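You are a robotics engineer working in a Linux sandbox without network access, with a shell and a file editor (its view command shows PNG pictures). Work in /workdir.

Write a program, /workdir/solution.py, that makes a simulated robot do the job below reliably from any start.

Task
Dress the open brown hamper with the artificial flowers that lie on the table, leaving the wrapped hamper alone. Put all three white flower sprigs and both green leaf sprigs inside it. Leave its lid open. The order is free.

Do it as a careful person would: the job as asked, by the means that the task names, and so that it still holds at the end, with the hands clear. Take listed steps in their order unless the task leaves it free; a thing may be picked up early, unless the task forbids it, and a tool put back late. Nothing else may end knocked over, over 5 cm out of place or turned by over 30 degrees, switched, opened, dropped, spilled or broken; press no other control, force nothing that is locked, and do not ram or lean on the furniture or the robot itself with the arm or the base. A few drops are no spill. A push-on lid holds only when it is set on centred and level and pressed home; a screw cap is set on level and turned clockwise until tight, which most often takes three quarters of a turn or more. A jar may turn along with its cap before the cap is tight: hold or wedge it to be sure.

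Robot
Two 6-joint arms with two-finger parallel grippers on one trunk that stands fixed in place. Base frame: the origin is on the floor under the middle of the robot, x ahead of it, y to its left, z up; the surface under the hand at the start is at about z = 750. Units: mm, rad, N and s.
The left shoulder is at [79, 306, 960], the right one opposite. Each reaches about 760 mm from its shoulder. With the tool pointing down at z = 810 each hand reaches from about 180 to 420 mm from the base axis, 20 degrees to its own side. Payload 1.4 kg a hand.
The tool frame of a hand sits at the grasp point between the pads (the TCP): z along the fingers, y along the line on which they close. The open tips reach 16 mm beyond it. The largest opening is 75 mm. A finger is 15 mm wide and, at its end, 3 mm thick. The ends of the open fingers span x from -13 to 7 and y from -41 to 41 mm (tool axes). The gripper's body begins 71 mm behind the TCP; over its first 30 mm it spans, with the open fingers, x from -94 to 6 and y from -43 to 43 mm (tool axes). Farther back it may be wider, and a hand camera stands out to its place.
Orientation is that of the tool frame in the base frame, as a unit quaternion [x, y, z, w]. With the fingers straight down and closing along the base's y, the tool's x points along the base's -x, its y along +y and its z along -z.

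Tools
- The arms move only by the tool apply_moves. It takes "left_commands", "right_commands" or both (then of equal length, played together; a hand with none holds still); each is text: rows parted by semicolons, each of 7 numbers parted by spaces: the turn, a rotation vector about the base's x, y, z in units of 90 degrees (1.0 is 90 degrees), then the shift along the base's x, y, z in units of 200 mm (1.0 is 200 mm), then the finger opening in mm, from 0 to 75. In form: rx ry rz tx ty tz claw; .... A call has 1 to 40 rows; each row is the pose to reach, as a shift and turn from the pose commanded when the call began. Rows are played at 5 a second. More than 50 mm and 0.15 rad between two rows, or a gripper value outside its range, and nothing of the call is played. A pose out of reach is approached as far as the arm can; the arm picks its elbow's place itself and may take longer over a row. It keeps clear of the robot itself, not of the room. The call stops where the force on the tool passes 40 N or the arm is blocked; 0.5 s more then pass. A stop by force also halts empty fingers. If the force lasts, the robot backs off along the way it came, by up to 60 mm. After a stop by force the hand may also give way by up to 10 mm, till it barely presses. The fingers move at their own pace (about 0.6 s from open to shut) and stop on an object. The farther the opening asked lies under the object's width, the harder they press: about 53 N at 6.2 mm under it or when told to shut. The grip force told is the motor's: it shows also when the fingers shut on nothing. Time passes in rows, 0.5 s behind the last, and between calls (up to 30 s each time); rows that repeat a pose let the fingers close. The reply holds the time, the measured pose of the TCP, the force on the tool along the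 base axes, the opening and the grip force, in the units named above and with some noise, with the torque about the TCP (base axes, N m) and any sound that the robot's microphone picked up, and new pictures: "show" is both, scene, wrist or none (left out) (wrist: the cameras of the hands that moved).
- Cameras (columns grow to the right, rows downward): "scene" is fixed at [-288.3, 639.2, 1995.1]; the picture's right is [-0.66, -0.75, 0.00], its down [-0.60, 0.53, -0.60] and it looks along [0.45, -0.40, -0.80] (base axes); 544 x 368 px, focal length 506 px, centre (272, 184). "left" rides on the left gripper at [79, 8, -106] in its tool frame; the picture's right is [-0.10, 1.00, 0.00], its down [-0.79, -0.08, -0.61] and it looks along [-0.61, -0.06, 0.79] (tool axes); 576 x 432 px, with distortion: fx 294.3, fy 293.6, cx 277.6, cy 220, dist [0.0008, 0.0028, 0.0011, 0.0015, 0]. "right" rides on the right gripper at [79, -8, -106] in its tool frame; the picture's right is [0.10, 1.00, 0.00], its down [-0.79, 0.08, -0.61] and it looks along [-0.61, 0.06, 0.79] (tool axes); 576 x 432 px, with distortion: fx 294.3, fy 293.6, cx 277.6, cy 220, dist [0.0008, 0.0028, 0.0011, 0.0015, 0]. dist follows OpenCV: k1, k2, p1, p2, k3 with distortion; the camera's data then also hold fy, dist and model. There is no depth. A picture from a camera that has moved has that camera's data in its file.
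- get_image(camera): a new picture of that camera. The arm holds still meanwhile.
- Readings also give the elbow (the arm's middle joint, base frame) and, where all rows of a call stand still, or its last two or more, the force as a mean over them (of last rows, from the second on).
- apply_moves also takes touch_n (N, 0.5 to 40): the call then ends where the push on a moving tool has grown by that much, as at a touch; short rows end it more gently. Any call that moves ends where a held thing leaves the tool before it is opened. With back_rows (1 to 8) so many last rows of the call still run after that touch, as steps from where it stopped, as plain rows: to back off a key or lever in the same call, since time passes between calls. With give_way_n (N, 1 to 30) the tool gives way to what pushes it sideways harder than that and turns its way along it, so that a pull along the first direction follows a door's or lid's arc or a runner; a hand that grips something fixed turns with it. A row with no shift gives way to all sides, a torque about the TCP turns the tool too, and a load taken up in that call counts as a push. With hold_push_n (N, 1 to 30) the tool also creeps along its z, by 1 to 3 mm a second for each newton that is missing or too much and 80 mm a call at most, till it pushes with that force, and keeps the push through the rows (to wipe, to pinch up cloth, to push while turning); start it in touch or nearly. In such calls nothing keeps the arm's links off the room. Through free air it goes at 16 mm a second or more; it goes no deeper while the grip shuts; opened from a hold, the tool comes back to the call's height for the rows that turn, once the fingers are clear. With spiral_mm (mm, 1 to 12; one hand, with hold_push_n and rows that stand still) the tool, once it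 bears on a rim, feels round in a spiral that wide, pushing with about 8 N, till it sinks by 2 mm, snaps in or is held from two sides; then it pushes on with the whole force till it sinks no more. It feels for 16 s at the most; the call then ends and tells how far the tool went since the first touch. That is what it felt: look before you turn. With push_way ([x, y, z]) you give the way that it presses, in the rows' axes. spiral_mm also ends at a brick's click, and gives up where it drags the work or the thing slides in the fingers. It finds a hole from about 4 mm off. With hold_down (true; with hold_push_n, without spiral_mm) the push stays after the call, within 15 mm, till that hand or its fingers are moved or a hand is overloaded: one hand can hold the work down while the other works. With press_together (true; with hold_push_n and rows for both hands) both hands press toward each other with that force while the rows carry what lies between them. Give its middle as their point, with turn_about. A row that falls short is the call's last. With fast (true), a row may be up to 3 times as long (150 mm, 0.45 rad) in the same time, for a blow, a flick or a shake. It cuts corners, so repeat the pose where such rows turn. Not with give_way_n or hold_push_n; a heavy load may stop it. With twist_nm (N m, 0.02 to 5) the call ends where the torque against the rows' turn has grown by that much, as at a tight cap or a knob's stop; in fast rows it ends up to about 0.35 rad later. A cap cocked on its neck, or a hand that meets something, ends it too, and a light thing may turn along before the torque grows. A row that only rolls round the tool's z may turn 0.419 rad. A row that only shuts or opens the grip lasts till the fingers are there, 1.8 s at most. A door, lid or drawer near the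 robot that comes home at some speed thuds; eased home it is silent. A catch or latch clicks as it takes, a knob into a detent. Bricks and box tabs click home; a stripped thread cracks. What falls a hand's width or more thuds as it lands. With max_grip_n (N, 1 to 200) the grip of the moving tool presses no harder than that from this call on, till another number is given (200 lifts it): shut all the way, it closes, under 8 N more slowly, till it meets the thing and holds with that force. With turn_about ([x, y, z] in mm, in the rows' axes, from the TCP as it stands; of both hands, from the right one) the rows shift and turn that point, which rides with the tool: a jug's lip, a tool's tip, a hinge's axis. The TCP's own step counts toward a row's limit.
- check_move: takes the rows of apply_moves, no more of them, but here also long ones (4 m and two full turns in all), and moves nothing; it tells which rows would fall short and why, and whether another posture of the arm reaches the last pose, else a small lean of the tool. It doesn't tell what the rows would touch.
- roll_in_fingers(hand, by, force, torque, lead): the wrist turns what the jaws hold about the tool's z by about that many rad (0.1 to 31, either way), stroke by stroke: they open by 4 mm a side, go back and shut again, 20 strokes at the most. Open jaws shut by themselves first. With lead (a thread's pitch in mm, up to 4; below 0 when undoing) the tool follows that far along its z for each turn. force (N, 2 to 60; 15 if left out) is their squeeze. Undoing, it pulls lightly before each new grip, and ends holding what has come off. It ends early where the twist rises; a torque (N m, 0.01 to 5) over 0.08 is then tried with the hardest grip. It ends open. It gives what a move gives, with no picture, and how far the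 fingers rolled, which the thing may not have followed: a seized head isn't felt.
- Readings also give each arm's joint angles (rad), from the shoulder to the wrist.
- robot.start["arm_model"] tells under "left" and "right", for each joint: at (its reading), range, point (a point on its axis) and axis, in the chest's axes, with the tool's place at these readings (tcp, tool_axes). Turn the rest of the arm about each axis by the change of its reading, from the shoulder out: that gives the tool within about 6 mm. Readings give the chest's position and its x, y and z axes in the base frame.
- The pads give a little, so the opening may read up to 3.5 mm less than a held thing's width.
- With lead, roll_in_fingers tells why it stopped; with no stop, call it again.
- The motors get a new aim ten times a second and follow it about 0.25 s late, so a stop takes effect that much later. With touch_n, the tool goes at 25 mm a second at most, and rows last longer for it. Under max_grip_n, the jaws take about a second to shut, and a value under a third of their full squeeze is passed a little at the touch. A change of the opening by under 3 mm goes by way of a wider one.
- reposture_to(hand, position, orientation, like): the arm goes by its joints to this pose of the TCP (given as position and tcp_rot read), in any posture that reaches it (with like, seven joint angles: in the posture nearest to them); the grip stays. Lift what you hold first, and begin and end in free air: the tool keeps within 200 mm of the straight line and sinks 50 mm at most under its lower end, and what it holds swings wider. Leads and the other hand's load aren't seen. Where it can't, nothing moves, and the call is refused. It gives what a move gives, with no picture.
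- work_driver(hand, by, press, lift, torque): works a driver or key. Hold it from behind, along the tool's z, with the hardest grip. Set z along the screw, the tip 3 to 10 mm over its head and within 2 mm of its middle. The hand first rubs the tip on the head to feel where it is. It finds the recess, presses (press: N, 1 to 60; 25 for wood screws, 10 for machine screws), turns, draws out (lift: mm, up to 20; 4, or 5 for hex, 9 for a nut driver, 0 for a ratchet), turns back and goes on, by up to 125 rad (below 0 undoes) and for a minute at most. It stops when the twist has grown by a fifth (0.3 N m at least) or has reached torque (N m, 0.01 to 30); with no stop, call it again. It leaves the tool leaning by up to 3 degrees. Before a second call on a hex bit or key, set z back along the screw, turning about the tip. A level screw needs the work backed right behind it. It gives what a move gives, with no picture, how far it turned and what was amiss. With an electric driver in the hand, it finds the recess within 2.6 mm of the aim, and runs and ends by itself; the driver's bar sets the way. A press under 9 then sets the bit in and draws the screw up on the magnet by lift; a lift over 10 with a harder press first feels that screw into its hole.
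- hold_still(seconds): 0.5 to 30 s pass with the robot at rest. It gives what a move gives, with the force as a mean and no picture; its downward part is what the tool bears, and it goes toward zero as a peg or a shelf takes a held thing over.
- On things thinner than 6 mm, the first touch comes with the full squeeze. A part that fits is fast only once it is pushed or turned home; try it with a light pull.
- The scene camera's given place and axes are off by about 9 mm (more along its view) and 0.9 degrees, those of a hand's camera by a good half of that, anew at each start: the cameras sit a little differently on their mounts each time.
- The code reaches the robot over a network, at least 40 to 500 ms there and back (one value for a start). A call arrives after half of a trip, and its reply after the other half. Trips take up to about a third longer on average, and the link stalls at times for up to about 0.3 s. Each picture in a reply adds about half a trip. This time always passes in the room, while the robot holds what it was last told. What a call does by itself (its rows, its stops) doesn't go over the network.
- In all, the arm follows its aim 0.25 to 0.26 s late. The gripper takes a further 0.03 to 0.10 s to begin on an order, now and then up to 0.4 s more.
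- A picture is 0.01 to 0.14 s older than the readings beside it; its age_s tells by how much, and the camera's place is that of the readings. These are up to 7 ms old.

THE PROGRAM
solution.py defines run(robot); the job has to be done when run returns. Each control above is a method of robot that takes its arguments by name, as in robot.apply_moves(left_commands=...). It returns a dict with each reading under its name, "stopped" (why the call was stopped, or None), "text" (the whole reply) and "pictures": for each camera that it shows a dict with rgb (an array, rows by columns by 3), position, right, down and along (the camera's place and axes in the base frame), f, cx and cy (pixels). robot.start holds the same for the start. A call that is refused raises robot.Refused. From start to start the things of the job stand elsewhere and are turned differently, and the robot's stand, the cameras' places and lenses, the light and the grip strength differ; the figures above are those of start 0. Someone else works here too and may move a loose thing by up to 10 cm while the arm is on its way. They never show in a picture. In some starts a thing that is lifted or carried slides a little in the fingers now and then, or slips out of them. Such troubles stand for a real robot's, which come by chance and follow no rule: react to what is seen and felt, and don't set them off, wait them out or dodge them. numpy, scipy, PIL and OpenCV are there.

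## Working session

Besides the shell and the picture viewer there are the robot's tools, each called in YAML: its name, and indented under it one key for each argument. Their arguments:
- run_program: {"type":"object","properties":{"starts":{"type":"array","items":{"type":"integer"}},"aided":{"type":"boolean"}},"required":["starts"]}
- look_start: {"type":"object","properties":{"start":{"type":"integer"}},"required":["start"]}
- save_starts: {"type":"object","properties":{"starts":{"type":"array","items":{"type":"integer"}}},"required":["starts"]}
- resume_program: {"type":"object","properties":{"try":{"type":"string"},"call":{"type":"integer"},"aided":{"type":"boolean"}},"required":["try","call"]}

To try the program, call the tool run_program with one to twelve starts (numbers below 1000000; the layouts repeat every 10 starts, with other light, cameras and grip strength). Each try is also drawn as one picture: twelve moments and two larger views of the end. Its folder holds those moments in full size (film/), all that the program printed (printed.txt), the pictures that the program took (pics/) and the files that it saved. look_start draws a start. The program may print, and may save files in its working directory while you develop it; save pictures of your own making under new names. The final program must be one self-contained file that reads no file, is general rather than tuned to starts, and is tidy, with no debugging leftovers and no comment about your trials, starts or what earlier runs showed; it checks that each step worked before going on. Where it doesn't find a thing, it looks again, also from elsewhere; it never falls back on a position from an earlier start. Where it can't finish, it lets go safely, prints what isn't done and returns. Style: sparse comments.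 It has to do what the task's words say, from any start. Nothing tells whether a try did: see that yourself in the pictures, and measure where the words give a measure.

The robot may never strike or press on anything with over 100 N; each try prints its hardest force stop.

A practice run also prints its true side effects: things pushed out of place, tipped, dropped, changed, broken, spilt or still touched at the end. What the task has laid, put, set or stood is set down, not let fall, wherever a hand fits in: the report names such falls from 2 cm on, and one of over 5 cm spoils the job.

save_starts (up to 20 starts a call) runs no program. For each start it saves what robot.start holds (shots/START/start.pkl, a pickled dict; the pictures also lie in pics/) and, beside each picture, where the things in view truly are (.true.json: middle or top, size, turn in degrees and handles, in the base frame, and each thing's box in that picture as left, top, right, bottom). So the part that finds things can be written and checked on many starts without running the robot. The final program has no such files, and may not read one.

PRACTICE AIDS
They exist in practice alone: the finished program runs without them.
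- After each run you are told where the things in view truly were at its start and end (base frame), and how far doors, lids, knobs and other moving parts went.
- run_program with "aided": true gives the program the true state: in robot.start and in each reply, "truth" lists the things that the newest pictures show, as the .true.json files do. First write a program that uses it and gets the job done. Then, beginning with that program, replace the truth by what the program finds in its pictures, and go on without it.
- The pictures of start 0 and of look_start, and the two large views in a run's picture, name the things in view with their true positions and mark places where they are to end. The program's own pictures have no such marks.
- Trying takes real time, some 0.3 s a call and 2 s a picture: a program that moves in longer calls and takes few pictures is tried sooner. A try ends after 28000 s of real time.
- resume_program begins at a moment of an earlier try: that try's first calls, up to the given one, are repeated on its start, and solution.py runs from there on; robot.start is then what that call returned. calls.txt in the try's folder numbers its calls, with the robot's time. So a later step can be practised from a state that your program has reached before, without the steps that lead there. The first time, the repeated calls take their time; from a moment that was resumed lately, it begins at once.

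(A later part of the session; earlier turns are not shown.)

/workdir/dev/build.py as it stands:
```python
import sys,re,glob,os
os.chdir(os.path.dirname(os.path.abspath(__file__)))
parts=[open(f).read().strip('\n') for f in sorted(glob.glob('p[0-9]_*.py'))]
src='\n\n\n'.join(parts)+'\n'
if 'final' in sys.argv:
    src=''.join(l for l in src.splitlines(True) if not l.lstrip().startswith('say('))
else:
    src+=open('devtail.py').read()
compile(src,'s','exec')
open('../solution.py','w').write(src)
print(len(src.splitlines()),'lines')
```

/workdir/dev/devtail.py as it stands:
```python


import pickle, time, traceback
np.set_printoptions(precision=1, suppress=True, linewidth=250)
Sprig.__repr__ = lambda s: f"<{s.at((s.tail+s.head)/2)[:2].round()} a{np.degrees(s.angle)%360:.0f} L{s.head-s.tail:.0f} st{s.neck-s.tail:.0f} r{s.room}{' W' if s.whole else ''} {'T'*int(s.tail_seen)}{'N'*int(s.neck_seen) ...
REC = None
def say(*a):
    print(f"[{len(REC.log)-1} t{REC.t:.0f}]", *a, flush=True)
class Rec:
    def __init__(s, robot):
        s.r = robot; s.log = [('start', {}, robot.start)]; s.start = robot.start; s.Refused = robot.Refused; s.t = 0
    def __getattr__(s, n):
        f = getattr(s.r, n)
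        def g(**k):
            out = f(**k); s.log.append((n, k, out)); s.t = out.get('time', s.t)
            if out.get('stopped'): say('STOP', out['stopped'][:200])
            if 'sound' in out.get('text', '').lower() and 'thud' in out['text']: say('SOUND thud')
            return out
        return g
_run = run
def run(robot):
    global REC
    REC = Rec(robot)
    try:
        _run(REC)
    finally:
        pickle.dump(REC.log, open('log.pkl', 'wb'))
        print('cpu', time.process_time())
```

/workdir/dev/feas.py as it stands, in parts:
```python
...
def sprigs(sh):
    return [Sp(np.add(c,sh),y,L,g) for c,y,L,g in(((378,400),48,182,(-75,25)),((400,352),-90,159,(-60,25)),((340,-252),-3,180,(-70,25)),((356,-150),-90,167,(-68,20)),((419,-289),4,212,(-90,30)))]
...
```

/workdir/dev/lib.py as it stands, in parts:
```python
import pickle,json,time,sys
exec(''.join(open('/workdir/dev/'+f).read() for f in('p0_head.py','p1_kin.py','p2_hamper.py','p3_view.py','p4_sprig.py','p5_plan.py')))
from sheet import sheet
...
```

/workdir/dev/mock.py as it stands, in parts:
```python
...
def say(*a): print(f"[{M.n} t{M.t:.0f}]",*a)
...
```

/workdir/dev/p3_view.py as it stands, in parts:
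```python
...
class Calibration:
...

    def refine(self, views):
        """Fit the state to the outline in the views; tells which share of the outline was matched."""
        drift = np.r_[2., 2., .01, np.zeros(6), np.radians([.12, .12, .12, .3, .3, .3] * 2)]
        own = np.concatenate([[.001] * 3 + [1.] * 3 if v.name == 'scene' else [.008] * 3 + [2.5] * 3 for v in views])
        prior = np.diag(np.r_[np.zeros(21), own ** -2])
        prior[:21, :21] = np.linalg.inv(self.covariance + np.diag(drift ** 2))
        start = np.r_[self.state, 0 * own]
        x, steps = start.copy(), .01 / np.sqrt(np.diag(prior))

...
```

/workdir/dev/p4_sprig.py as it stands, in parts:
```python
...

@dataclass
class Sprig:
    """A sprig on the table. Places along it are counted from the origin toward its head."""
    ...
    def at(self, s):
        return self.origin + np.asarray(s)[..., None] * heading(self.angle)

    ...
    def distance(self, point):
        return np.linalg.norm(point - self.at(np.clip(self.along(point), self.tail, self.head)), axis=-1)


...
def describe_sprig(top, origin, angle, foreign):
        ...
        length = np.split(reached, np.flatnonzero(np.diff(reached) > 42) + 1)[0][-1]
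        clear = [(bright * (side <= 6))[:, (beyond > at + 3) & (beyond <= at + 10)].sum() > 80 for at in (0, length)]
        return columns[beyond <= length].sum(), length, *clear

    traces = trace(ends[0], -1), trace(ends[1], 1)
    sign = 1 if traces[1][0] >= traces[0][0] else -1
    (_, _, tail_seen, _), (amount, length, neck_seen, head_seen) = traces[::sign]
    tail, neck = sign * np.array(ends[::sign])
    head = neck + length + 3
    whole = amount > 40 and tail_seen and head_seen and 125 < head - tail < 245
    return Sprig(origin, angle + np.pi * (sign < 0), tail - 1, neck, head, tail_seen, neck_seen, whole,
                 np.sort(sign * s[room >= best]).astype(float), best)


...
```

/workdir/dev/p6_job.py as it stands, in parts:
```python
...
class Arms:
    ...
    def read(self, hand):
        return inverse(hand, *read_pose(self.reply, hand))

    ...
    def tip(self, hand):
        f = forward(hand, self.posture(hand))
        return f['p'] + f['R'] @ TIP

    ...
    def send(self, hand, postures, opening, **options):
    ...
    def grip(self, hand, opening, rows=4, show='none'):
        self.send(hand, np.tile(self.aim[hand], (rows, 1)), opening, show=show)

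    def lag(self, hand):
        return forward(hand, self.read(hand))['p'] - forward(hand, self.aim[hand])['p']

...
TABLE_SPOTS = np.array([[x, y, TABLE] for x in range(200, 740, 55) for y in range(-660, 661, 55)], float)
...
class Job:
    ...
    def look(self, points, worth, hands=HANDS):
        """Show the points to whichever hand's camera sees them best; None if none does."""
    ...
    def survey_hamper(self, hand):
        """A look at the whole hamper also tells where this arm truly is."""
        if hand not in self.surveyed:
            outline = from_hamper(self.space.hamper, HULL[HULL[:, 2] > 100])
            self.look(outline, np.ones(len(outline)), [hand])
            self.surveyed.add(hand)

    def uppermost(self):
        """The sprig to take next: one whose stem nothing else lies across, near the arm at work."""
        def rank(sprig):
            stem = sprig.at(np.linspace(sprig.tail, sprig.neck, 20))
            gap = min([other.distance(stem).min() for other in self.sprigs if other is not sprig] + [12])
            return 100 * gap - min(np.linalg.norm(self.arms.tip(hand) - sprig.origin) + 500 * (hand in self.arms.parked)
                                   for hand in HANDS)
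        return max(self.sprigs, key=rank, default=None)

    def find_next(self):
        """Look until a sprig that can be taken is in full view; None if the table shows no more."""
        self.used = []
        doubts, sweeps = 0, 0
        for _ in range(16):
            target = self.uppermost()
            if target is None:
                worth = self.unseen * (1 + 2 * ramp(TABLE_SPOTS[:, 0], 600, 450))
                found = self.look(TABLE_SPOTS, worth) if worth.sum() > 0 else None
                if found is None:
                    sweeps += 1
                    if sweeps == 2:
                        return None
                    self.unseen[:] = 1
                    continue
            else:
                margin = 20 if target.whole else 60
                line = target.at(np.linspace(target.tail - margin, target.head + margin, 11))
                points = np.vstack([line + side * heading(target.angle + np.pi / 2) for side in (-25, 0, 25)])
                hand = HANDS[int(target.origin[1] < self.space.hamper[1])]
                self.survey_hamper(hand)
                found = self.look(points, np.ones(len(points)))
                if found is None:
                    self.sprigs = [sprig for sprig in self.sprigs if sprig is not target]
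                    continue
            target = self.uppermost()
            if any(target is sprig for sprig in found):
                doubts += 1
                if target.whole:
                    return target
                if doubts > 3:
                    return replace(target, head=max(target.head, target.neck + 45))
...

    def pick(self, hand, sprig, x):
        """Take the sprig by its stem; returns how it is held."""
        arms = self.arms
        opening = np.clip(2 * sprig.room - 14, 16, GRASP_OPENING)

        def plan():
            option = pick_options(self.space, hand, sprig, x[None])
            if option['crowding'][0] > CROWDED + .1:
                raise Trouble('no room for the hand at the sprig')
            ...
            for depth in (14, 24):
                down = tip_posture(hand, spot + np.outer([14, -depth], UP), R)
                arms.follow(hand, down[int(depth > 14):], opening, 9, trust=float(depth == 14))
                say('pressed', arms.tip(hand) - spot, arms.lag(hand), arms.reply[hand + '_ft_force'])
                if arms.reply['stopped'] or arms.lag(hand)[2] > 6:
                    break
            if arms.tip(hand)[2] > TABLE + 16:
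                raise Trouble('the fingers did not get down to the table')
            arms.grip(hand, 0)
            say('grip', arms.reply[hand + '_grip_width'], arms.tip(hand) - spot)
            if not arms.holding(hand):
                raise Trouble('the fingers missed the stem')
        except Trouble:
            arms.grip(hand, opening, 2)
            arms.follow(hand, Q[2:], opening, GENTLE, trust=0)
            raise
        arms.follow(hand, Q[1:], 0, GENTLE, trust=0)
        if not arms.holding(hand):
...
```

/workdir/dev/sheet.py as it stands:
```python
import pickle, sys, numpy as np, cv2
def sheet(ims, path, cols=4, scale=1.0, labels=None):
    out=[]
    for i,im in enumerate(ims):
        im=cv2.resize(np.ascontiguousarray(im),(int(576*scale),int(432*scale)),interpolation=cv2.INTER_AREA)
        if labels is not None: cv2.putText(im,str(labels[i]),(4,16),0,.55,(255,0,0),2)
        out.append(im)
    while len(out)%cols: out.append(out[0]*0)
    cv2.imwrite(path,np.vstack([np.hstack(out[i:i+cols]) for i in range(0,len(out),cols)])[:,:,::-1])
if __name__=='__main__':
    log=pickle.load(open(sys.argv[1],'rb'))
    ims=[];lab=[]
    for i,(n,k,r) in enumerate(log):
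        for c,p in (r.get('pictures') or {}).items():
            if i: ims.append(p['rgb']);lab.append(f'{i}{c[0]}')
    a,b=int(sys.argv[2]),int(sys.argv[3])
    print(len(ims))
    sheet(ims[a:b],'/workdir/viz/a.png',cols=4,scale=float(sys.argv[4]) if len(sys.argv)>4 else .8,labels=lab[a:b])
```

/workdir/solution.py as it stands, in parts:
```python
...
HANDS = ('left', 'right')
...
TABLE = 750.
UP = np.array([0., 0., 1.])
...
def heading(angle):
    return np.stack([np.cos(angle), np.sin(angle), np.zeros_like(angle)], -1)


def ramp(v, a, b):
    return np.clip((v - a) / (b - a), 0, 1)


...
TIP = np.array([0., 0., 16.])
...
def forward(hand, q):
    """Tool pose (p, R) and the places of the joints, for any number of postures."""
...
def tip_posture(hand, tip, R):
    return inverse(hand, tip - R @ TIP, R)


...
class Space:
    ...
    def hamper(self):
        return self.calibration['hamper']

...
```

View /workdir/runs/004_start0/film.png

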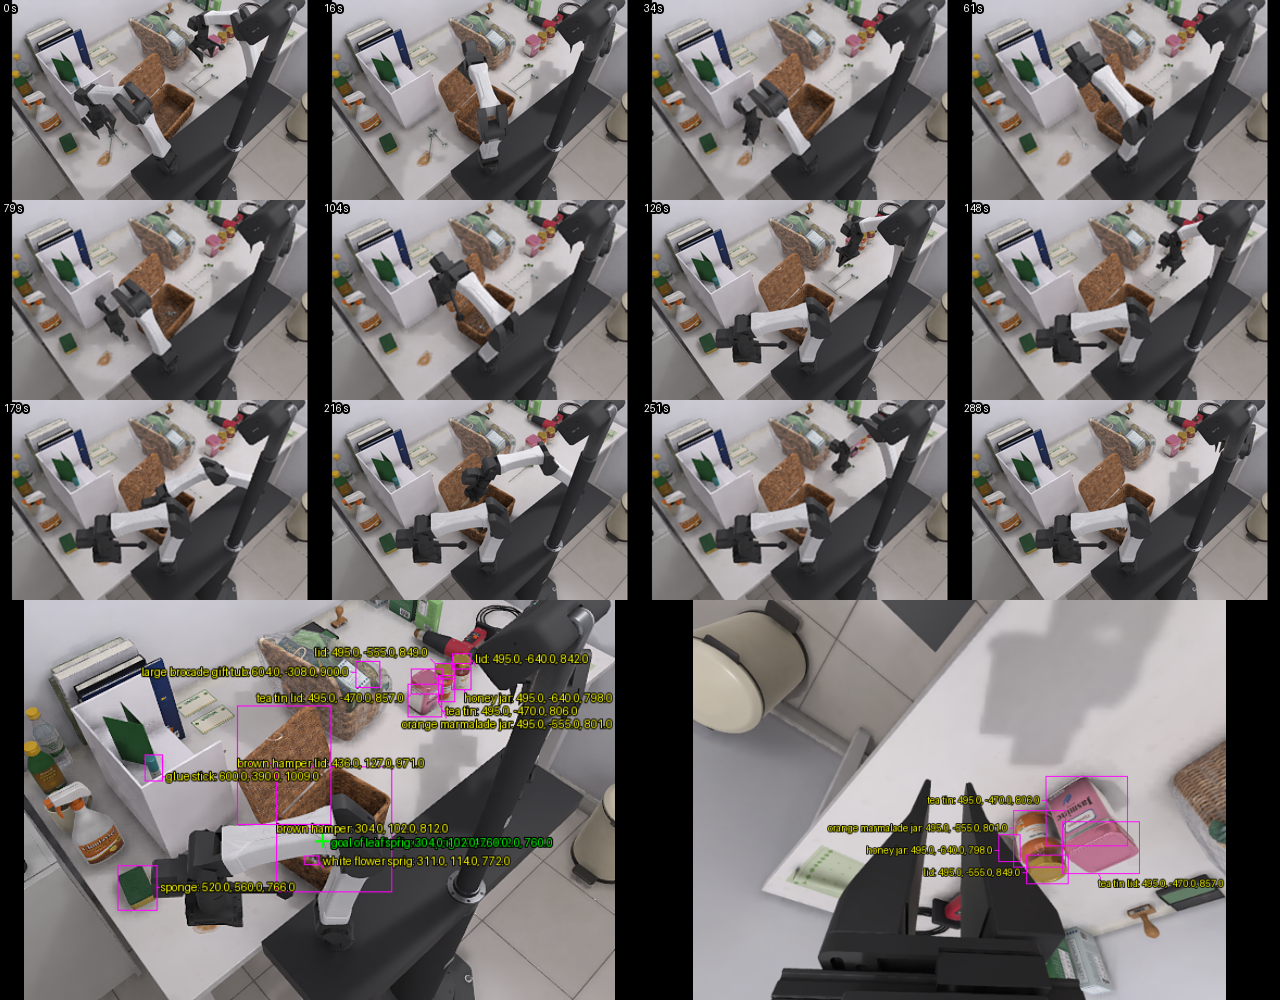

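```bash
cd /workdir; cut -c1-230 runs/004_start0/printed.txt | head -52; python3 dev/sheet.py runs/004_start0/log.pkl 0 24 0.75
```

```text
[0 t0] hamper [ 305.7   91.3 -169.9] share 0.98 [array([-0.1,  0.1,  0.1,  0.6,  0.4,  0.9]), array([0., 0., 0., 0., 0., 0.])]
[0 t0] found [<[383. 396.] a318 L185 st127 r22 TN>, <[400. 345.] a180 L155 st120 r22 W TN>]
[0 t0] found [<[ 432. -286.] a275 L222 st162 r22 W TN>, <[ 347. -247.] a271 L178 st138 r22 W TN>, <[ 378. -145.] a182 L144 st130 r22 TN>]
[0 t0] look left gain 0.80 cost -15.6
[4 t16] hamper [ 307.5  100.8 -169.8] share 0.92 [array([-0.4,  0.1, -0.1,  0.1,  1.6,  0.5]), array([0., 0., 0., 0., 0., 0.])]
[4 t16] found [<[450. 348.] a179 L64 st33 r22 T>]
[4 t16] look left gain 0.95 cost -18.4
[5 t22] hamper [ 306.8  105.  -169.5] share 0.95 [array([-0.5, -0.2, -0. ,  0.4,  2. ,  0.3]), array([0., 0., 0., 0., 0., 0.])]
[5 t22] found [<[384. 408.] a318 L180 st127 r22 W TN>, <[405. 357.] a180 L153 st121 r22 W TN>]
[5 t22] transfer left <[384. 408.] a318 L180 st127 r22 W TN> [84.   0.7 -5.4  3.5  0.1] cost 1.3 [-0.   1.1]
[6 t28] again [<[386. 399.] a317 L174 st114 r22 N>, <[402. 351.] a181 L156 st121 r22 W TN>] -> (array([-5.5, -2.5,  0. ]), np.float64(-1.6535112938371108))
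[7 t31] again [<[391. 395.] a317 L170 st105 r22 N>, <[420. 352.] a1 L112 st23 r22 T>] -> (array([0.5, 1.1, 0. ]), np.float64(0.26365107339757693))
[7 t31] low [ 3.1  0.9 30.3] offset 0.0
[8 t33] pressed [ 0.4 -0.9  0.4] [ 0.3 -0.9 14.4] [-5.1, -0.8, 13.1]
[9 t34] grip 2.7 [-7.6 -7.5 -0.4]
[10 t37] place [-23.  -16.7 -18.2   0.8  -0.    0.1   0. ] cost 0.0 crowding -0.00
[11 t43] hamper [ 305.6  104.  -169.4] share 0.89 [array([-0.4, -0.1,  0.1, -0.6,  2.4,  0.7]), array([0., 0., 0., 0., 0., 0.])]
[11 t43] place [-23.  -16.7 -18.2   0.8  -0.    0.1   0. ] cost 0.0 crowding -0.00
[13 t52] down [ 1.3 -1.   0.1] [ 1.1 -0.9  0. ] [0.7, 0.5, 1.7] None
[15 t56] look left gain 0.98 cost -18.5
[17 t66] hamper [ 306.   104.1 -169.2] share 0.95 [array([-0.3, -0.1,  0.1, -0.6,  2.4,  0.7]), array([0., 0., 0., 0., 0., 0.])]
[17 t66] found [<[402. 357.] a172 L152 st120 r22 W TN>]
[17 t66] transfer left <[402. 357.] a172 L152 st120 r22 W TN> [80.2  1.1  5.4  2.   1.6] cost 1.3 [-0. -0.]
[18 t72] again [<[405. 348.] a173 L156 st123 r22 W TN>] -> (array([ 2.1, -9.2,  0. ]), np.float64(0.09155187577201127))
[19 t75] again [<[403. 348.] a173 L155 st124 r22 W TN>] -> (array([ 0.9, -0.2,  0. ]), np.float64(0.33281222599357935))
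[19 t75] low [ 2.5  1.6 29.7] offset 0.0
[20 t77] pressed [-0.8 -0.2 -0.5] [-0.7 -0.2 13.6] [-4.8, 0.7, 11.8]
[21 t79] grip 2.7 [-0.1 -5.  -0.8]
[22 t81] place [ 6.8 22.2 11.3  0.   0.   0.   0. ] cost 0.0 crowding -0.00
[23 t88] hamper [ 307.1  104.7 -169.4] share 0.95 [array([-0.3, -0.3,  0.3, -0.2,  2.6,  0.7]), array([0., 0., 0., 0., 0., 0.])]
[23 t88] place [ 7.5 20.5 11.3  0.   0.   0.   0. ] cost 0.0 crowding -0.00
[25 t96] down [ 6.8 -6.9  9.2] [ 6.5 -6.5  9.2] [-3.9, 2.7, 8.7] None
[27 t100] look right gain 0.83 cost -15.8
[31 t117] hamper [ 303.9  103.2 -169.5] share 0.94 [array([-0.6, -0.5,  0.5, -0.1,  2.5,  0.7]), array([-1. ,  1.6,  0.9,  1. , -2. ,  0.4])]
[31 t117] found [<[ 384. -151.] a180 L108 st94 r22 T>]
[31 t117] look right gain 1.00 cost -19.5
[33 t126] hamper [ 304.1  103.2 -169.4] share 0.95 [array([-0.6, -0.5,  0.5, -0.1,  2.5,  0.7]), array([-1. ,  1.6,  0.9,  1. , -2. ,  0.4])]
[33 t126] found [<[ 329. -264.] a268 L180 st133 r22 T>, <[ 345. -164.] a180 L166 st123 r22 W TN>, <[ 406. -249.] a273 L109 st81 r22 TN>]
[33 t126] look right gain 1.00 cost -19.0
[35 t136] hamper [ 304.3  103.2 -169.5] share 0.97 [array([-0.6, -0.5,  0.5, -0.1,  2.5,  0.7]), array([-1. ,  1.6,  0.9,  1. , -2. ,  0.4])]
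[35 t136] found [<[ 412. -291.] a274 L214 st158 r22 TN>, <[ 384. -154.] a179 L92 st84 r22 T>, <[ 330. -300.] a269 L86 st42 r22 N>]
[35 t136] look right gain 1.00 cost -19.8
[36 t138] hamper [ 304.4  103.2 -169.4] share 0.95 [array([-0.6, -0.5,  0.5, -0.2,  2.5,  0.7]), array([-1. ,  1.6,  0.9,  1. , -2. ,  0.4])]
[36 t138] found [<[ 413. -288.] a275 L213 st154 r22 W TN>, <[ 331. -249.] a270 L174 st132 r22 W TN>, <[ 352. -150.] a179 L153 st123 r22 TN>]
[36 t138] transfer right <[ 331. -249.] a270 L174 st132 r22 W TN> [68.9  0.8  4.2 -0.2  1. ] cost 0.1 [-0.   0.4]
[38 t148] again [<[ 407. -299.] a274 L218 st142 r22 T>, <[ 326. -268.] a269 L177 st127 r22 N>] -> (array([ -3.7, -12.3,   0. ]), np.float64(-1.67416558043846))
[39 t151] again [<[ 404. -289.] a274 L199 st157 r22 T>, <[ 323. -273.] a269 L172 st120 r22 N>] -> (array([-2.9, -0.6,  0. ]), np.float64(0.0610066566069951))
[39 t151] low [ 4.   0.7 31.5] offset -1.0
[40 t153] pressed [ 0.7  0.6 -9.3] [0.5 0.6 4.8] [-3.6, -0.5, 9.4]
[41 t154] pressed [  0.7   1.2 -10.4] [ 0.2  1.1 13.8] [-5.2, -1.1, 18.1]
[42 t156] grip 2.7 [  4.2   1.4 -10.5]
[43 t158] place [ -5.5 -11.2   9.4   1.5   0.6  -3.6   6.5] cost 0.3 crowding -0.00
43
```

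View /workdir/viz/a.png

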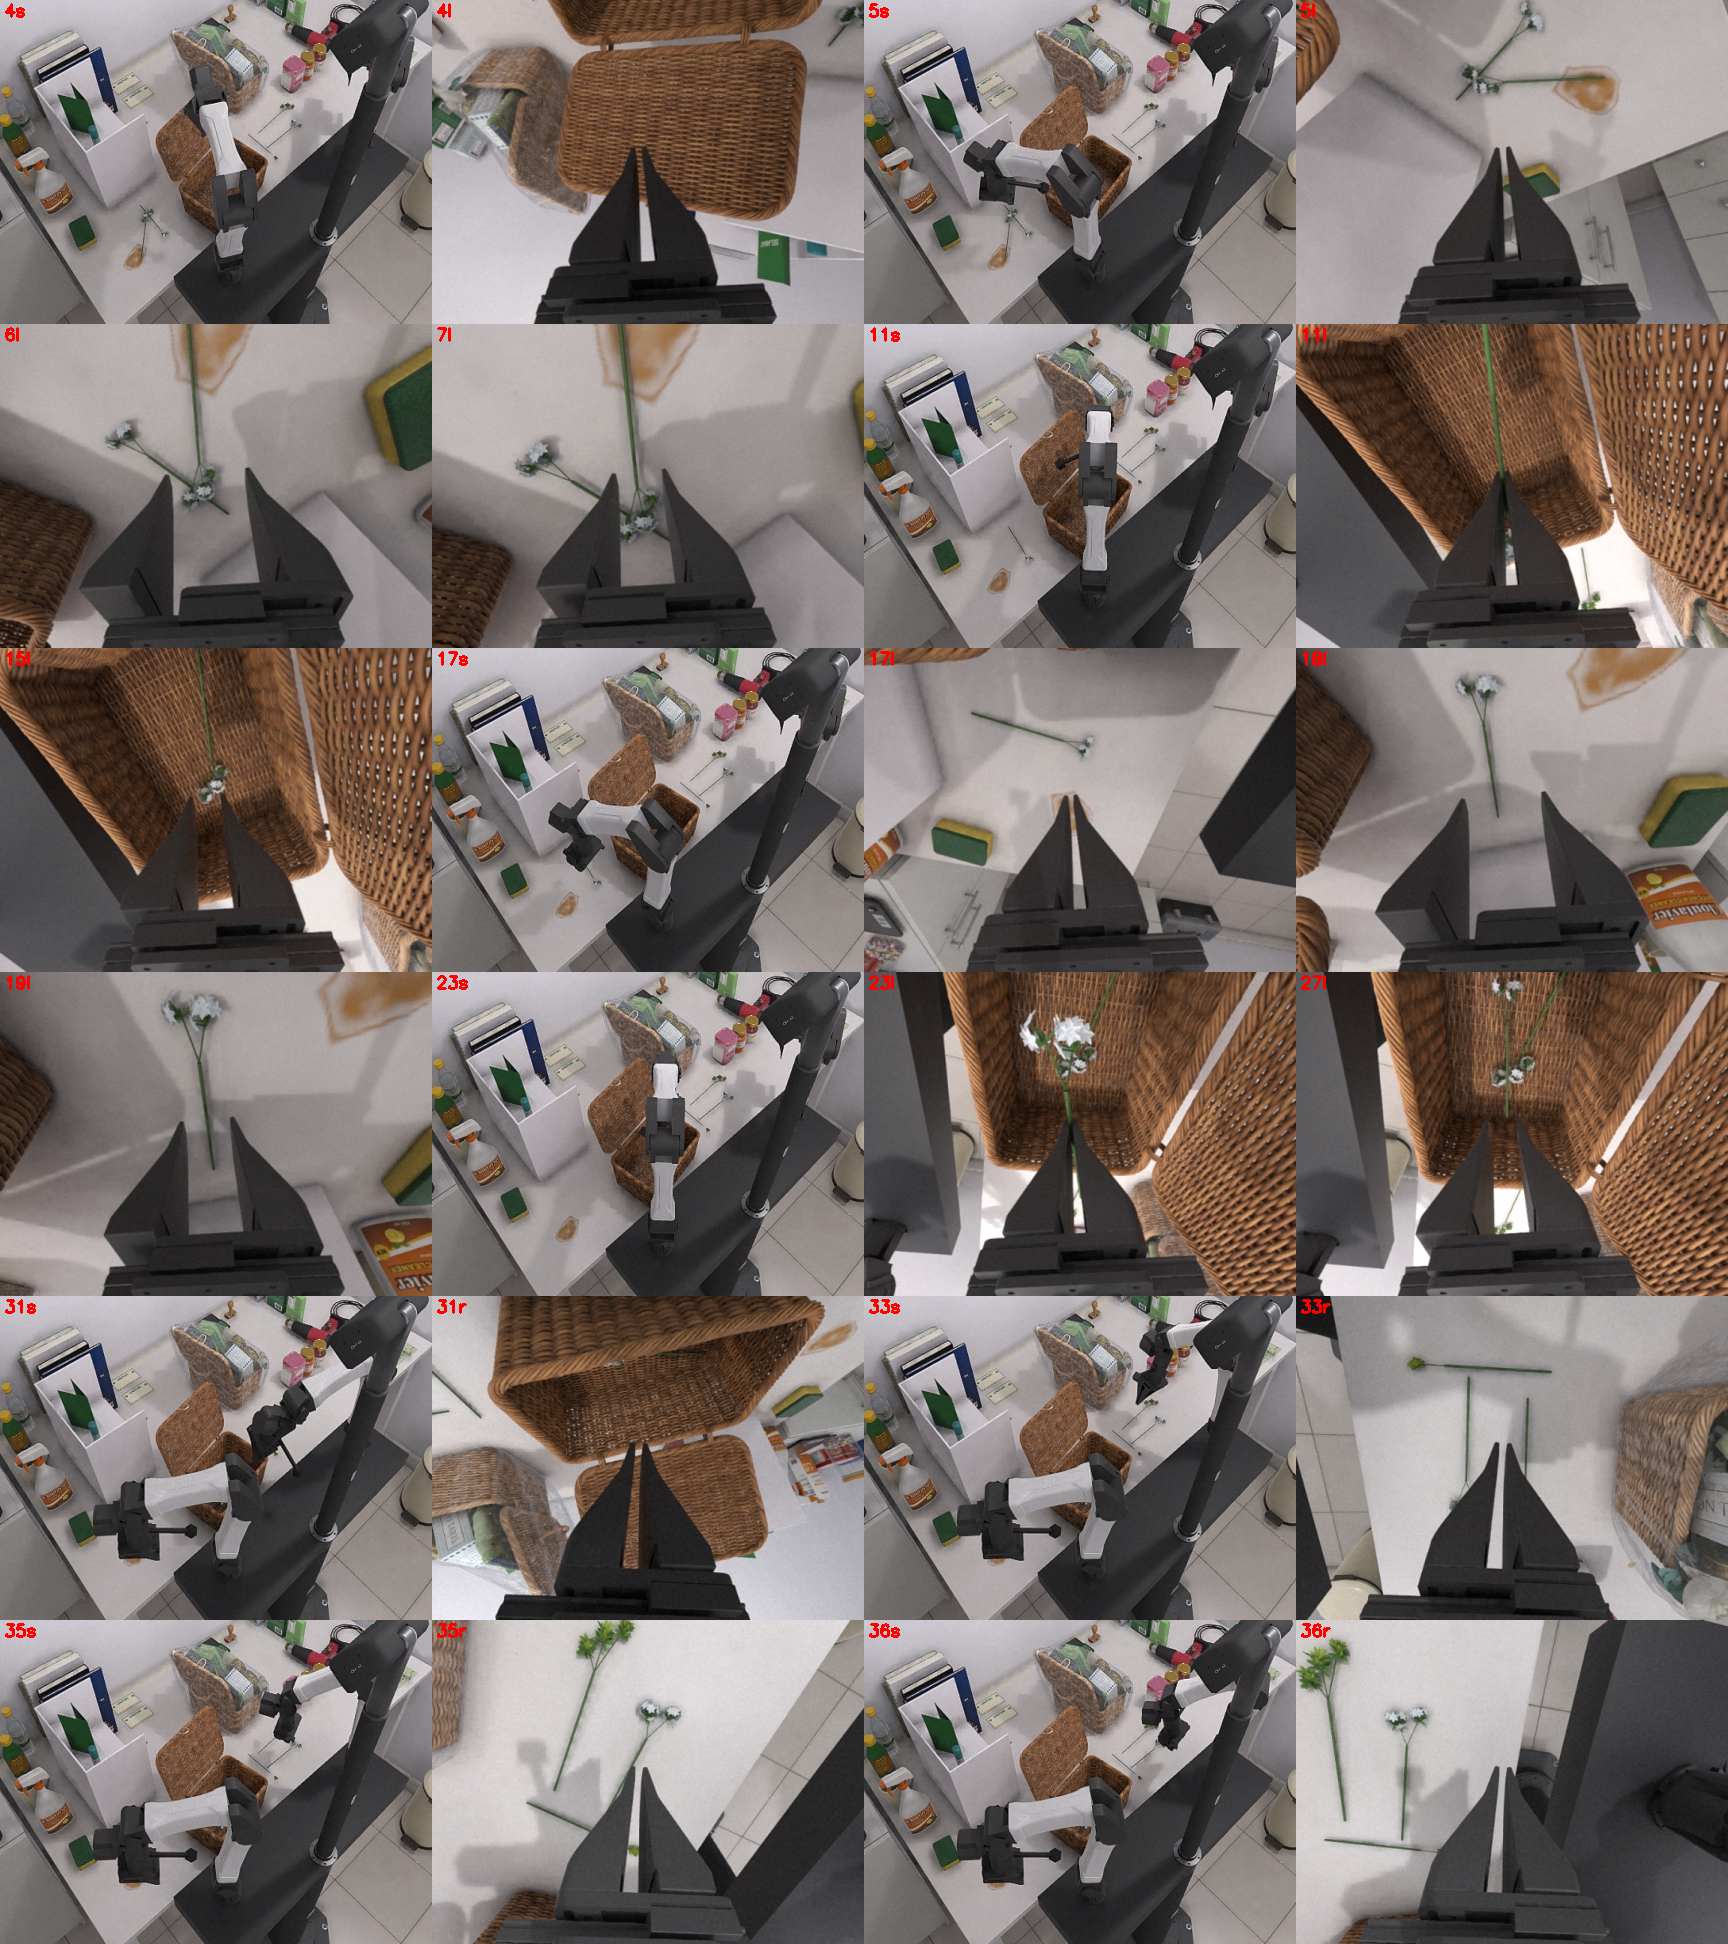

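```bash
cd /workdir/dev
python3 - <<'EOF'
s=open('p3_view.py').read()
s=s.replace('''    def refine(self, views):''','''    def touch(self, hand, q):
        """Take in that the fingertips bear on the table at the read posture q."""
        f = forward(hand, q + self[hand] + np.vstack([np.zeros(6), 1e-3 * np.eye(6)]))
        heights = (f['p'] + f['R'] @ TIP)[:, 2] - TABLE
        slope = np.zeros(len(self.state))
        slope[self.PARTS[hand]] = (heights[1:] - heights[0]) / 1e-3
        spread = self.covariance @ slope
        gain = spread / (slope @ spread + 1.5 ** 2)
        self.state = self.state - gain * heights[0]
        self.covariance = self.covariance - np.outer(gain, spread)

    def refine(self, views):''')
open('p3_view.py','w').write(s)

s=open('p4_sprig.py').read()
s=s.replace('''    head = neck + length + 3
''','''    head = neck + length + 3
    behind = np.sort(tail - sign * s[((green * (side <= 2)).sum(0) > 1) & (sign * s <= tail)])
    tail -= np.split(np.r_[0, behind], np.flatnonzero(np.diff(np.r_[0, behind]) > 4) + 1)[0][-1]
''')
open('p4_sprig.py','w').write(s)

s=open('p6_job.py').read()
a=s.index("    def uppermost(self):")
b=s.index("    def pick(self")
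s=s[:a]+'''    def uppermost(self):
        """The sprigs whose stems lie freest of the others, the one nearest to the arm at work first."""
        def gap(sprig):
            stem = sprig.at(np.linspace(sprig.tail, sprig.neck, 20))
            return min([other.distance(stem).min() for other in self.sprigs if other is not sprig] + [8])

        def way(sprig):
            return min(np.linalg.norm(self.arms.tip(hand) - sprig.origin) + 500 * (hand in self.arms.parked)
                       for hand in HANDS)

        return sorted((sprig for sprig in self.sprigs if gap(sprig) > max(map(gap, self.sprigs)) - 1), key=way)

    def look_at(self, target):
        points, worth = [], []
        for sprig in self.sprigs:
            margin = 20 if sprig.whole else 60
            line = sprig.at(np.linspace(sprig.tail - margin, sprig.head + margin, 9))
            points += [line + side * heading(sprig.angle + np.pi / 2) for side in (-25, 0, 25)]
            worth += [1 if sprig is target else .15 * (target.distance(line).min() < 100)] * 27
        self.survey_hamper(HANDS[int(target.origin[1] < self.space.hamper[1])])
        return self.look(np.vstack(points), np.array(worth))

    def find_next(self):
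        """Look until a sprig that can be taken is in full view; None if the table shows no more."""
        self.used = []
        doubts, sweeps = 0, 0
        for _ in range(16):
            if self.sprigs:
                target = self.uppermost()[0]
                found = self.look_at(target)
                if found is None:
                    self.sprigs.remove(target)
            else:
                worth = self.unseen * (1 + 2 * ramp(TABLE_SPOTS[:, 0], 600, 450))
                found = self.look(TABLE_SPOTS, worth) if worth.sum() > 0 else None
                if found is None:
                    sweeps += 1
                    if sweeps == 2:
                        return None
                    self.unseen[:] = 1
            shown = [sprig for sprig in self.uppermost() if sprig in (found or [])]
            doubts += len(shown) > 0
            for sprig in sorted(shown, key=lambda sprig: not sprig.whole):
                if sprig.whole or doubts > 3:
                    return sprig if sprig.whole else replace(sprig, head=max(sprig.head, sprig.neck + 45))
        return None

'''+s[b:]
s=s.replace('''            arms.grip(hand, 0)
''','''            self.calibration.touch(hand, arms.read(hand))
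            eased = tip_posture(hand, arms.tip(hand) - arms.lag(hand) * [1, 1, 0] - 6 * UP, R)
            arms.send(hand, np.tile(eased - self.calibration[hand], (4, 1)), 0)
''')
open('p6_job.py','w').write(s)
s=open('p4_sprig.py').read()
s=s.replace("@dataclass\n","@dataclass(eq=False)\n")
open('p4_sprig.py','w').write(s)
EOF
python3 build.py; export OMP_NUM_THREADS=1 OPENBLAS_NUM_THREADS=1; (python3 mock.py 0 1 2 3 4 > /tmp/m1.txt 2>&1 &  python3 mock.py 5 6 7 8 9 > /tmp/m2.txt 2>&1; wait); cat /tmp/m1.txt /tmp/m2.txt | cut -c1-400
```

```text
1205 lines
RESULT 0 0 None 5 t270 calls 74 pics 42 cpu 19 {'joint': 9, 'hamper': (16, 72), 'organiser': (11, 22), 'wrapped': (25, 64), 'tin': (41, 66), 'jar': (128, 65), 'arms': (179, 59)} falls [0, 0, 1, 1, 4] ['5 of 5 sprigs are in the hamper']
RESULT 1 1 None 5 t374 calls 96 pics 64 cpu 29 {'joint': 9, 'hamper': (2, 89), 'organiser': (-19, 85), 'wrapped': (47, 52), 'tin': (43, 51), 'jar': (129, 51), 'arms': (90, 63)} falls [5, 2, 7, 8, 3] ['5 of 5 sprigs are in the hamper']
RESULT 2 2 None 5 t336 calls 89 pics 56 cpu 25 {'joint': 9, 'hamper': (3, 1), 'organiser': (-4, 79), 'wrapped': (35, 50), 'tin': (35, 50), 'jar': (116, 50), 'arms': (167, 4)} falls [7, 1, 8, 6, 0] ['the sprig is not where it was; looking again', 'the sprig is not where it was; looking again', '5 of 5 sprigs are in the hamper']
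RESULT 3 3 None 5 t316 calls 90 pics 59 cpu 26 {'joint': 9, 'hamper': (7, 16), 'organiser': (13, 83), 'wrapped': (30, 13), 'tin': (33, 14), 'jar': (121, 14), 'arms': (181, 21)} falls [6, 6, 4, 2, 1] ['the sprig is not where it was; looking again', 'the sprig is not where it was; looking again', 'the sprig is not where it was; looking again', 'the sprig is not where it was; looking again', '5 of 5 
RESULT 4 4 None 5 t268 calls 75 pics 42 cpu 18 {'joint': 9, 'hamper': (9, 5), 'organiser': (-4, 67), 'wrapped': (21, 23), 'tin': (41, 37), 'jar': (129, 38), 'arms': (133, 4)} falls [1, 0, 3, 3, 4] ['5 of 5 sprigs are in the hamper']
RESULT 5 5 None 5 t291 calls 84 pics 54 cpu 24 {'joint': 9, 'hamper': (12, 17), 'organiser': (18, 74), 'wrapped': (29, 8), 'tin': (41, 36), 'jar': (128, 36), 'arms': (190, 42)} falls [5, 5, 8, 10, 5] ['the sprig is not where it was; looking again', '5 of 5 sprigs are in the hamper']
RESULT 6 6 None 5 t321 calls 91 pics 57 cpu 25 {'joint': 9, 'hamper': (10, 5), 'organiser': (14, 82), 'wrapped': (54, 8), 'tin': (44, 37), 'jar': (129, 36), 'arms': (263, 3)} falls [6, 7, 1, 2, 1] ['the sprig is not where it was; looking again', 'the sprig is not where it was; looking again', 'the sprig is not where it was; looking again', '5 of 5 sprigs are in the hamper']
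RESULT 7 7 None 5 t291 calls 77 pics 47 cpu 20 {'joint': 9, 'hamper': (2, 35), 'organiser': (7, 28), 'wrapped': (42, 53), 'tin': (41, 68), 'jar': (125, 68), 'arms': (262, 19)} falls [0, 7, 4, 0, 2] ['no room for the hand at the sprig; looking again', '5 of 5 sprigs are in the hamper']
RESULT 8 8 None 5 t267 calls 72 pics 42 cpu 17 {'joint': 9, 'hamper': (12, 31), 'organiser': (43, 35), 'wrapped': (33, 63), 'tin': (26, 64), 'jar': (106, 64), 'arms': (217, 3)} falls [7, 1, 2, 3, 7] ['5 of 5 sprigs are in the hamper']
RESULT 9 9 None 5 t283 calls 76 pics 45 cpu 20 {'joint': 9, 'hamper': (15, 57), 'organiser': (14, 54), 'wrapped': (26, 23), 'tin': (40, 68), 'jar': (128, 68), 'arms': (309, 14)} falls [2, 1, 0, 2, 4] ['the sprig is not where it was; looking again', '5 of 5 sprigs are in the hamper']
```

```bash
cd /workdir/dev; export OMP_NUM_THREADS=1 OPENBLAS_NUM_THREADS=1; (python3 mock.py 3 > /tmp/m2.txt 2>&1 ; cp ../viz/a.png ../viz/b.png) & (python3 mock.py 1 > /tmp/m1.txt 2>&1); wait; grep -v "hamper \[" /tmp/m2.txt | cut -c1-250 | head -60; echo; grep -v "hamper \[" /tmp/m1.txt | cut -c1-250 | tail -32
```

```text
[0 t0] found [<[427. 435.] a317 L175 st91 r22 N>]
[0 t0] found [<[ 401. -196.] a267 L193 st142 r22 W TN>]
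[0 t0] look right gain 0.91 cost -17.3
[2 t11] found []
[2 t11] look right gain 0.99 cost -19.2
[3 t16] found [<[ 470. -236.] a275 L221 st124 r22 W TN>, <[ 389. -199.] a266 L188 st106 r22 W TN>, <[410. -96.] a180 L166 st133 r22 TN>]
[3 t16] transfer right <[ 389. -199.] a266 L188 st106 r22 W TN> [ 84.5   0.7 -11.4  -0.4   1.7] cost 1.5 [-0.  29.1]
[4 t19] again [<[ 391. -200.] a269 L189 st139 r22 W TN>, <[ 466. -189.] a275 L127 st107 r22 T>] -> (array([ 1.6, -0.5,  0. ]), np.float64(2.3982878489933728))
[5 t22] again [<[ 389. -202.] a267 L191 st139 r22 N>, <[ 465. -197.] a275 L141 st118 r22 T>] -> None
[5 t22] found [<[ 389. -202.] a267 L191 st139 r22 N>, <[ 465. -197.] a275 L141 st118 r22 T>]
the sprig is not where it was; looking again
[7 t25] look right gain 0.91 cost -17.8
[8 t30] found [<[ 470. -234.] a275 L220 st123 r22 W TN>, <[ 390. -199.] a267 L186 st140 r22 W TN>, <[424. -95.] a181 L135 st132 r22 T>]
[8 t30] transfer right <[ 390. -199.] a267 L186 st140 r22 W TN> [62.   0.5 -8.6  0.9  0.6] cost 1.8 [-0. 33.]
[9 t34] again [<[ 389. -201.] a267 L190 st126 r22 N>, <[ 466. -191.] a275 L131 st111 r22 T>] -> (array([ 0.3, 13.9,  0. ]), np.float64(-0.20551912547537957))
[10 t36] again [<[ 389. -202.] a267 L192 st142 r22 W TN>, <[ 463. -176.] a95 L172 st135 r22 N>] -> (array([ -1., -14.,   0.]), np.float64(0.4657172383403937))
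[10 t36] low [ 4.  11.5 31.6] offset 0.0
[11 t39] pressed [ 0.6  2.5 -2.5] [ 0.6  2.7 11.5] [0. 0. 0.]
[12 t40] grip 2.7 [ 0.1  2.3 -1.5]
[13 t43] place [  5.3 -10.5 -23.8   0.3  -2.9 -16.1   3. ] cost 1.4 crowding 0.27
[15 t55] place [  5.3  -9.  -24.    0.3  -2.5 -15.9   3.5] cost 1.5 crowding 0.30
[17 t63] down [-0.1  2.8 -0.1] [-0.2  2.8 -0.1] [0. 0. 0.] None
[19 t68] look left gain 0.95 cost -18.1
[24 t95] found [<[ 470. -238.] a274 L222 st162 r22 W TN>, <[405. -96.] a181 L175 st132 r22 W TN>]
[24 t95] transfer right <[405. -96.] a181 L175 st132 r22 W TN> [ 70.    1.5 -10.9  16.7   9.2] cost 7.2 [36.  26.4]
[28 t114] again [<[405. -95.] a181 L171 st131 r22 TN>, <[ 464. -189.] a95 L124 st109 r22 >] -> (array([-1.5,  0.9,  0. ]), np.float64(0.3681210427612372))
[29 t117] again [<[406. -95.] a1 L172 st82 r22 T>, <[ 464. -181.] a95 L91 st77 r22 >] -> None
[29 t117] found [<[406. -95.] a1 L172 st82 r22 T>, <[ 464. -181.] a95 L91 st77 r22 >]
the sprig is not where it was; looking again
[31 t120] look right gain 0.99 cost -19.4
[32 t126] found [<[ 470. -236.] a275 L222 st162 r22 W TN>, <[403. -94.] a181 L174 st131 r22 W TN>]
[32 t126] transfer right <[ 470. -236.] a275 L222 st162 r22 W TN> [ 60.8   0.6 -11.2   4.7   0.8] cost 4.0 [-0.  26.1]
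[33 t129] again [<[ 469. -237.] a275 L224 st162 r22 N>] -> (array([-0.4, -0.3,  0. ]), np.float64(0.10685421916115452))
[34 t131] again [<[ 468. -229.] a275 L185 st88 r22 >] -> (array([-0.4, -0. ,  0. ]), np.float64(-0.02694594602541055))
[34 t131] low [ 5.6  0.6 34. ] offset -0.5
[35 t134] pressed [ 0.7  0.  -1.6] [ 0.7  0.  12.4] [0. 0. 0.]
[36 t135] grip 2.7 [ 0.5  0.  -1.4]
[37 t138] place [  3.8  -4.4 -22.6   0.8  -1.9 -13.3   4.2] cost 1.5 crowding 0.29
[39 t149] place [  2.6  -4.4 -22.6   0.8  -1.9 -13.3   4.5] cost 1.5 crowding 0.30
[41 t158] down [1.1 1.5 0. ] [1.1 1.5 0. ] [0. 0. 0.] None
[43 t163] look right gain 1.00 cost -18.9
[45 t175] found [<[403. -94.] a181 L173 st131 r22 W TN>]
[45 t175] transfer right <[403. -94.] a181 L173 st131 r22 W TN> [84.6  1.8 -0.6 18.8  6.8] cost 7.0 [34.1 40.6]
[46 t179] again [<[405. -95.] a181 L172 st133 r22 TN>] -> (array([-0.5, -0.9,  0. ]), np.float64(0.17843292897203228))
[47 t181] again [] -> None
[47 t181] found []
the sprig is not where it was; looking again
[49 t185] look right gain 1.00 cost -19.6
[50 t189] found [<[404. -93.] a181 L173 st131 r22 W TN>]
[50 t189] transfer right <[404. -93.] a181 L173 st131 r22 W TN> [50.9  2.  -5.  18.8  5.4] cost 8.9 [37.2 37.4]
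[51 t194] again [<[418. -94.] a1 L147 st112 r22 W TN>] -> (array([-14.5,  -1.7,   0. ]), np.float64(-0.019171159877988616))
[52 t197] again [<[409. -95.] a1 L166 st84 r22 W TN>] -> (array([-19. ,  -0.5,   0. ]), np.float64(-0.0729150376612231))
[52 t197] low [17.4 -0.6 30.6] offset -0.5
[53 t199] pressed [ 6.2  2.8 -0.8] [ 6.1  2.7 13.3] [0. 0. 0.]
[54 t201] grip 2.7 [ 6.3  2.9 -0.7]
[55 t204] place [ 15.1 -23.2 -21.4   0.2   0.9 -19.2   2.9] cost 2.4 crowding 0.43
[57 t215] place [-16.3 -30.7 -23.7   0.2  -7.  -10.4   6.3] cost 2.3 crowding 0.33
[58 t217] place [-20.2 -29.9 -23.7   0.2  -7.1  -9.5   6.3] cost 2.1 crowding 0.35
[60 t225] down [0.9 1.7 0.7] [0.7 1.8 0.6] [0. 0. 0.] None
[62 t230] look left gain 0.86 cost -16.4

[34 t126] again [<[449. 353.] a180 L164 st126 r22 W TN>] -> (array([ 0.5, -1.4,  0. ]), np.float64(0.46533848418913104))
[35 t128] again [<[449. 353.] a180 L163 st127 r22 W TN>] -> (array([-0. , -0.2,  0. ]), np.float64(0.1514227539773975))
[35 t128] low [ 3.6  4.6 31.8] offset 0.0
[36 t131] pressed [ 0.6  0.1 -0.3] [ 0.5  0.1 13.7] [0. 0. 0.]
[37 t132] grip 2.7 [ 0.7  0.1 -0.3]
[38 t135] place [15.7 26.9 21.9  0.9  0.1 -3.8  0.6] cost 0.0 crowding 0.02
[40 t144] place [15.3 27.8 21.9  0.9  0.4 -3.8  0.7] cost 0.0 crowding 0.01
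[42 t152] down [ 1.8 -0.9 -0.4] [ 1.8 -1.  -0.4] [0. 0. 0.] None
[44 t157] look right gain 0.97 cost -18.9
[47 t172] found [<[ 470. -291.] a274 L223 st163 r22 W TN>, <[ 404. -149.] a180 L174 st130 r22 W TN>]
[47 t172] transfer right <[ 404. -149.] a180 L174 st130 r22 W TN> [55.5  1.4 13.1  0.3  4.5] cost 2.8 [-0.   3.4]
[48 t177] again [<[ 469. -270.] a95 L185 st108 r22 W TN>, <[ 424. -149.] a180 L140 st132 r22 T>] -> (array([3. , 0.2, 0. ]), np.float64(0.4253675249793531))
[49 t179] again [<[ 418. -149.] a180 L152 st133 r22 TN>] -> (array([0.5, 0.1, 0. ]), np.float64(0.053532251092495875))
[49 t179] low [-4.2  2.4 28. ] offset -0.5
[50 t181] pressed [ 5.4  3.9 -1.2] [ 5.1  3.8 12.8] [0. 0. 0.]
[51 t183] grip 2.7 [ 5.7  4.  -1.5]
[52 t186] place [-35.3  -1.9  -8.3   1.6  -0.6 -23.    6.5] cost 1.3 crowding 0.00
[54 t195] place [-35.3  -1.4  -8.3   1.6  -0.5 -23.    6.4] cost 1.3 crowding 0.00
[56 t204] down [1.2 1.5 0.1] [1.2 1.5 0.1] [0. 0. 0.] None
[58 t209] look right gain 0.92 cost -17.5
[60 t218] found [<[ 470. -290.] a274 L220 st163 r22 W TN>]
[60 t218] transfer right <[ 470. -290.] a274 L220 st163 r22 W TN> [77.   0.2 14.6  7.1  1.8] cost 3.4 [-0.  16.9]
[61 t222] again [<[ 472. -327.] a274 L163 st97 r22 N>] -> (array([-0.6,  0.9,  0. ]), np.float64(0.14428927110577786))
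[62 t225] again [<[ 472. -322.] a274 L188 st93 r22 N>] -> (array([-1.5, 21. ,  0. ]), np.float64(-0.06572214428057165))
[62 t225] low [  5.3 -23.7  31.4] offset 0.0
[63 t227] pressed [ 0.8  1.3 -1.8] [ 0.7  1.2 12.3] [0. 0. 0.]
[64 t229] grip 2.7 [ 0.8  1.4 -1.8]
[65 t232] place [-13.9   1.  -17.1   1.5  -1.7 -17.5  12.3] cost 1.8 crowding 0.09
[67 t242] place [-13.9   1.  -16.9   1.5  -1.4 -17.5   9.9] cost 1.7 crowding 0.10
[69 t251] down [-1.1  2.6  4.4] [-1.1  2.6  4.4] [0. 0. 0.] None
5 of 5 sprigs are in the hamper
RESULT 1 1 None 5 t266 calls 73 pics 42 cpu 19 {'joint': 9, 'hamper': (-1, 69), 'organiser': (14, 39), 'wrapped': (39, 63), 'tin': (43, 65), 'jar': (129, 64), 'arms': (208, 3)} falls [5, 2, 0, 2, 8] []
```

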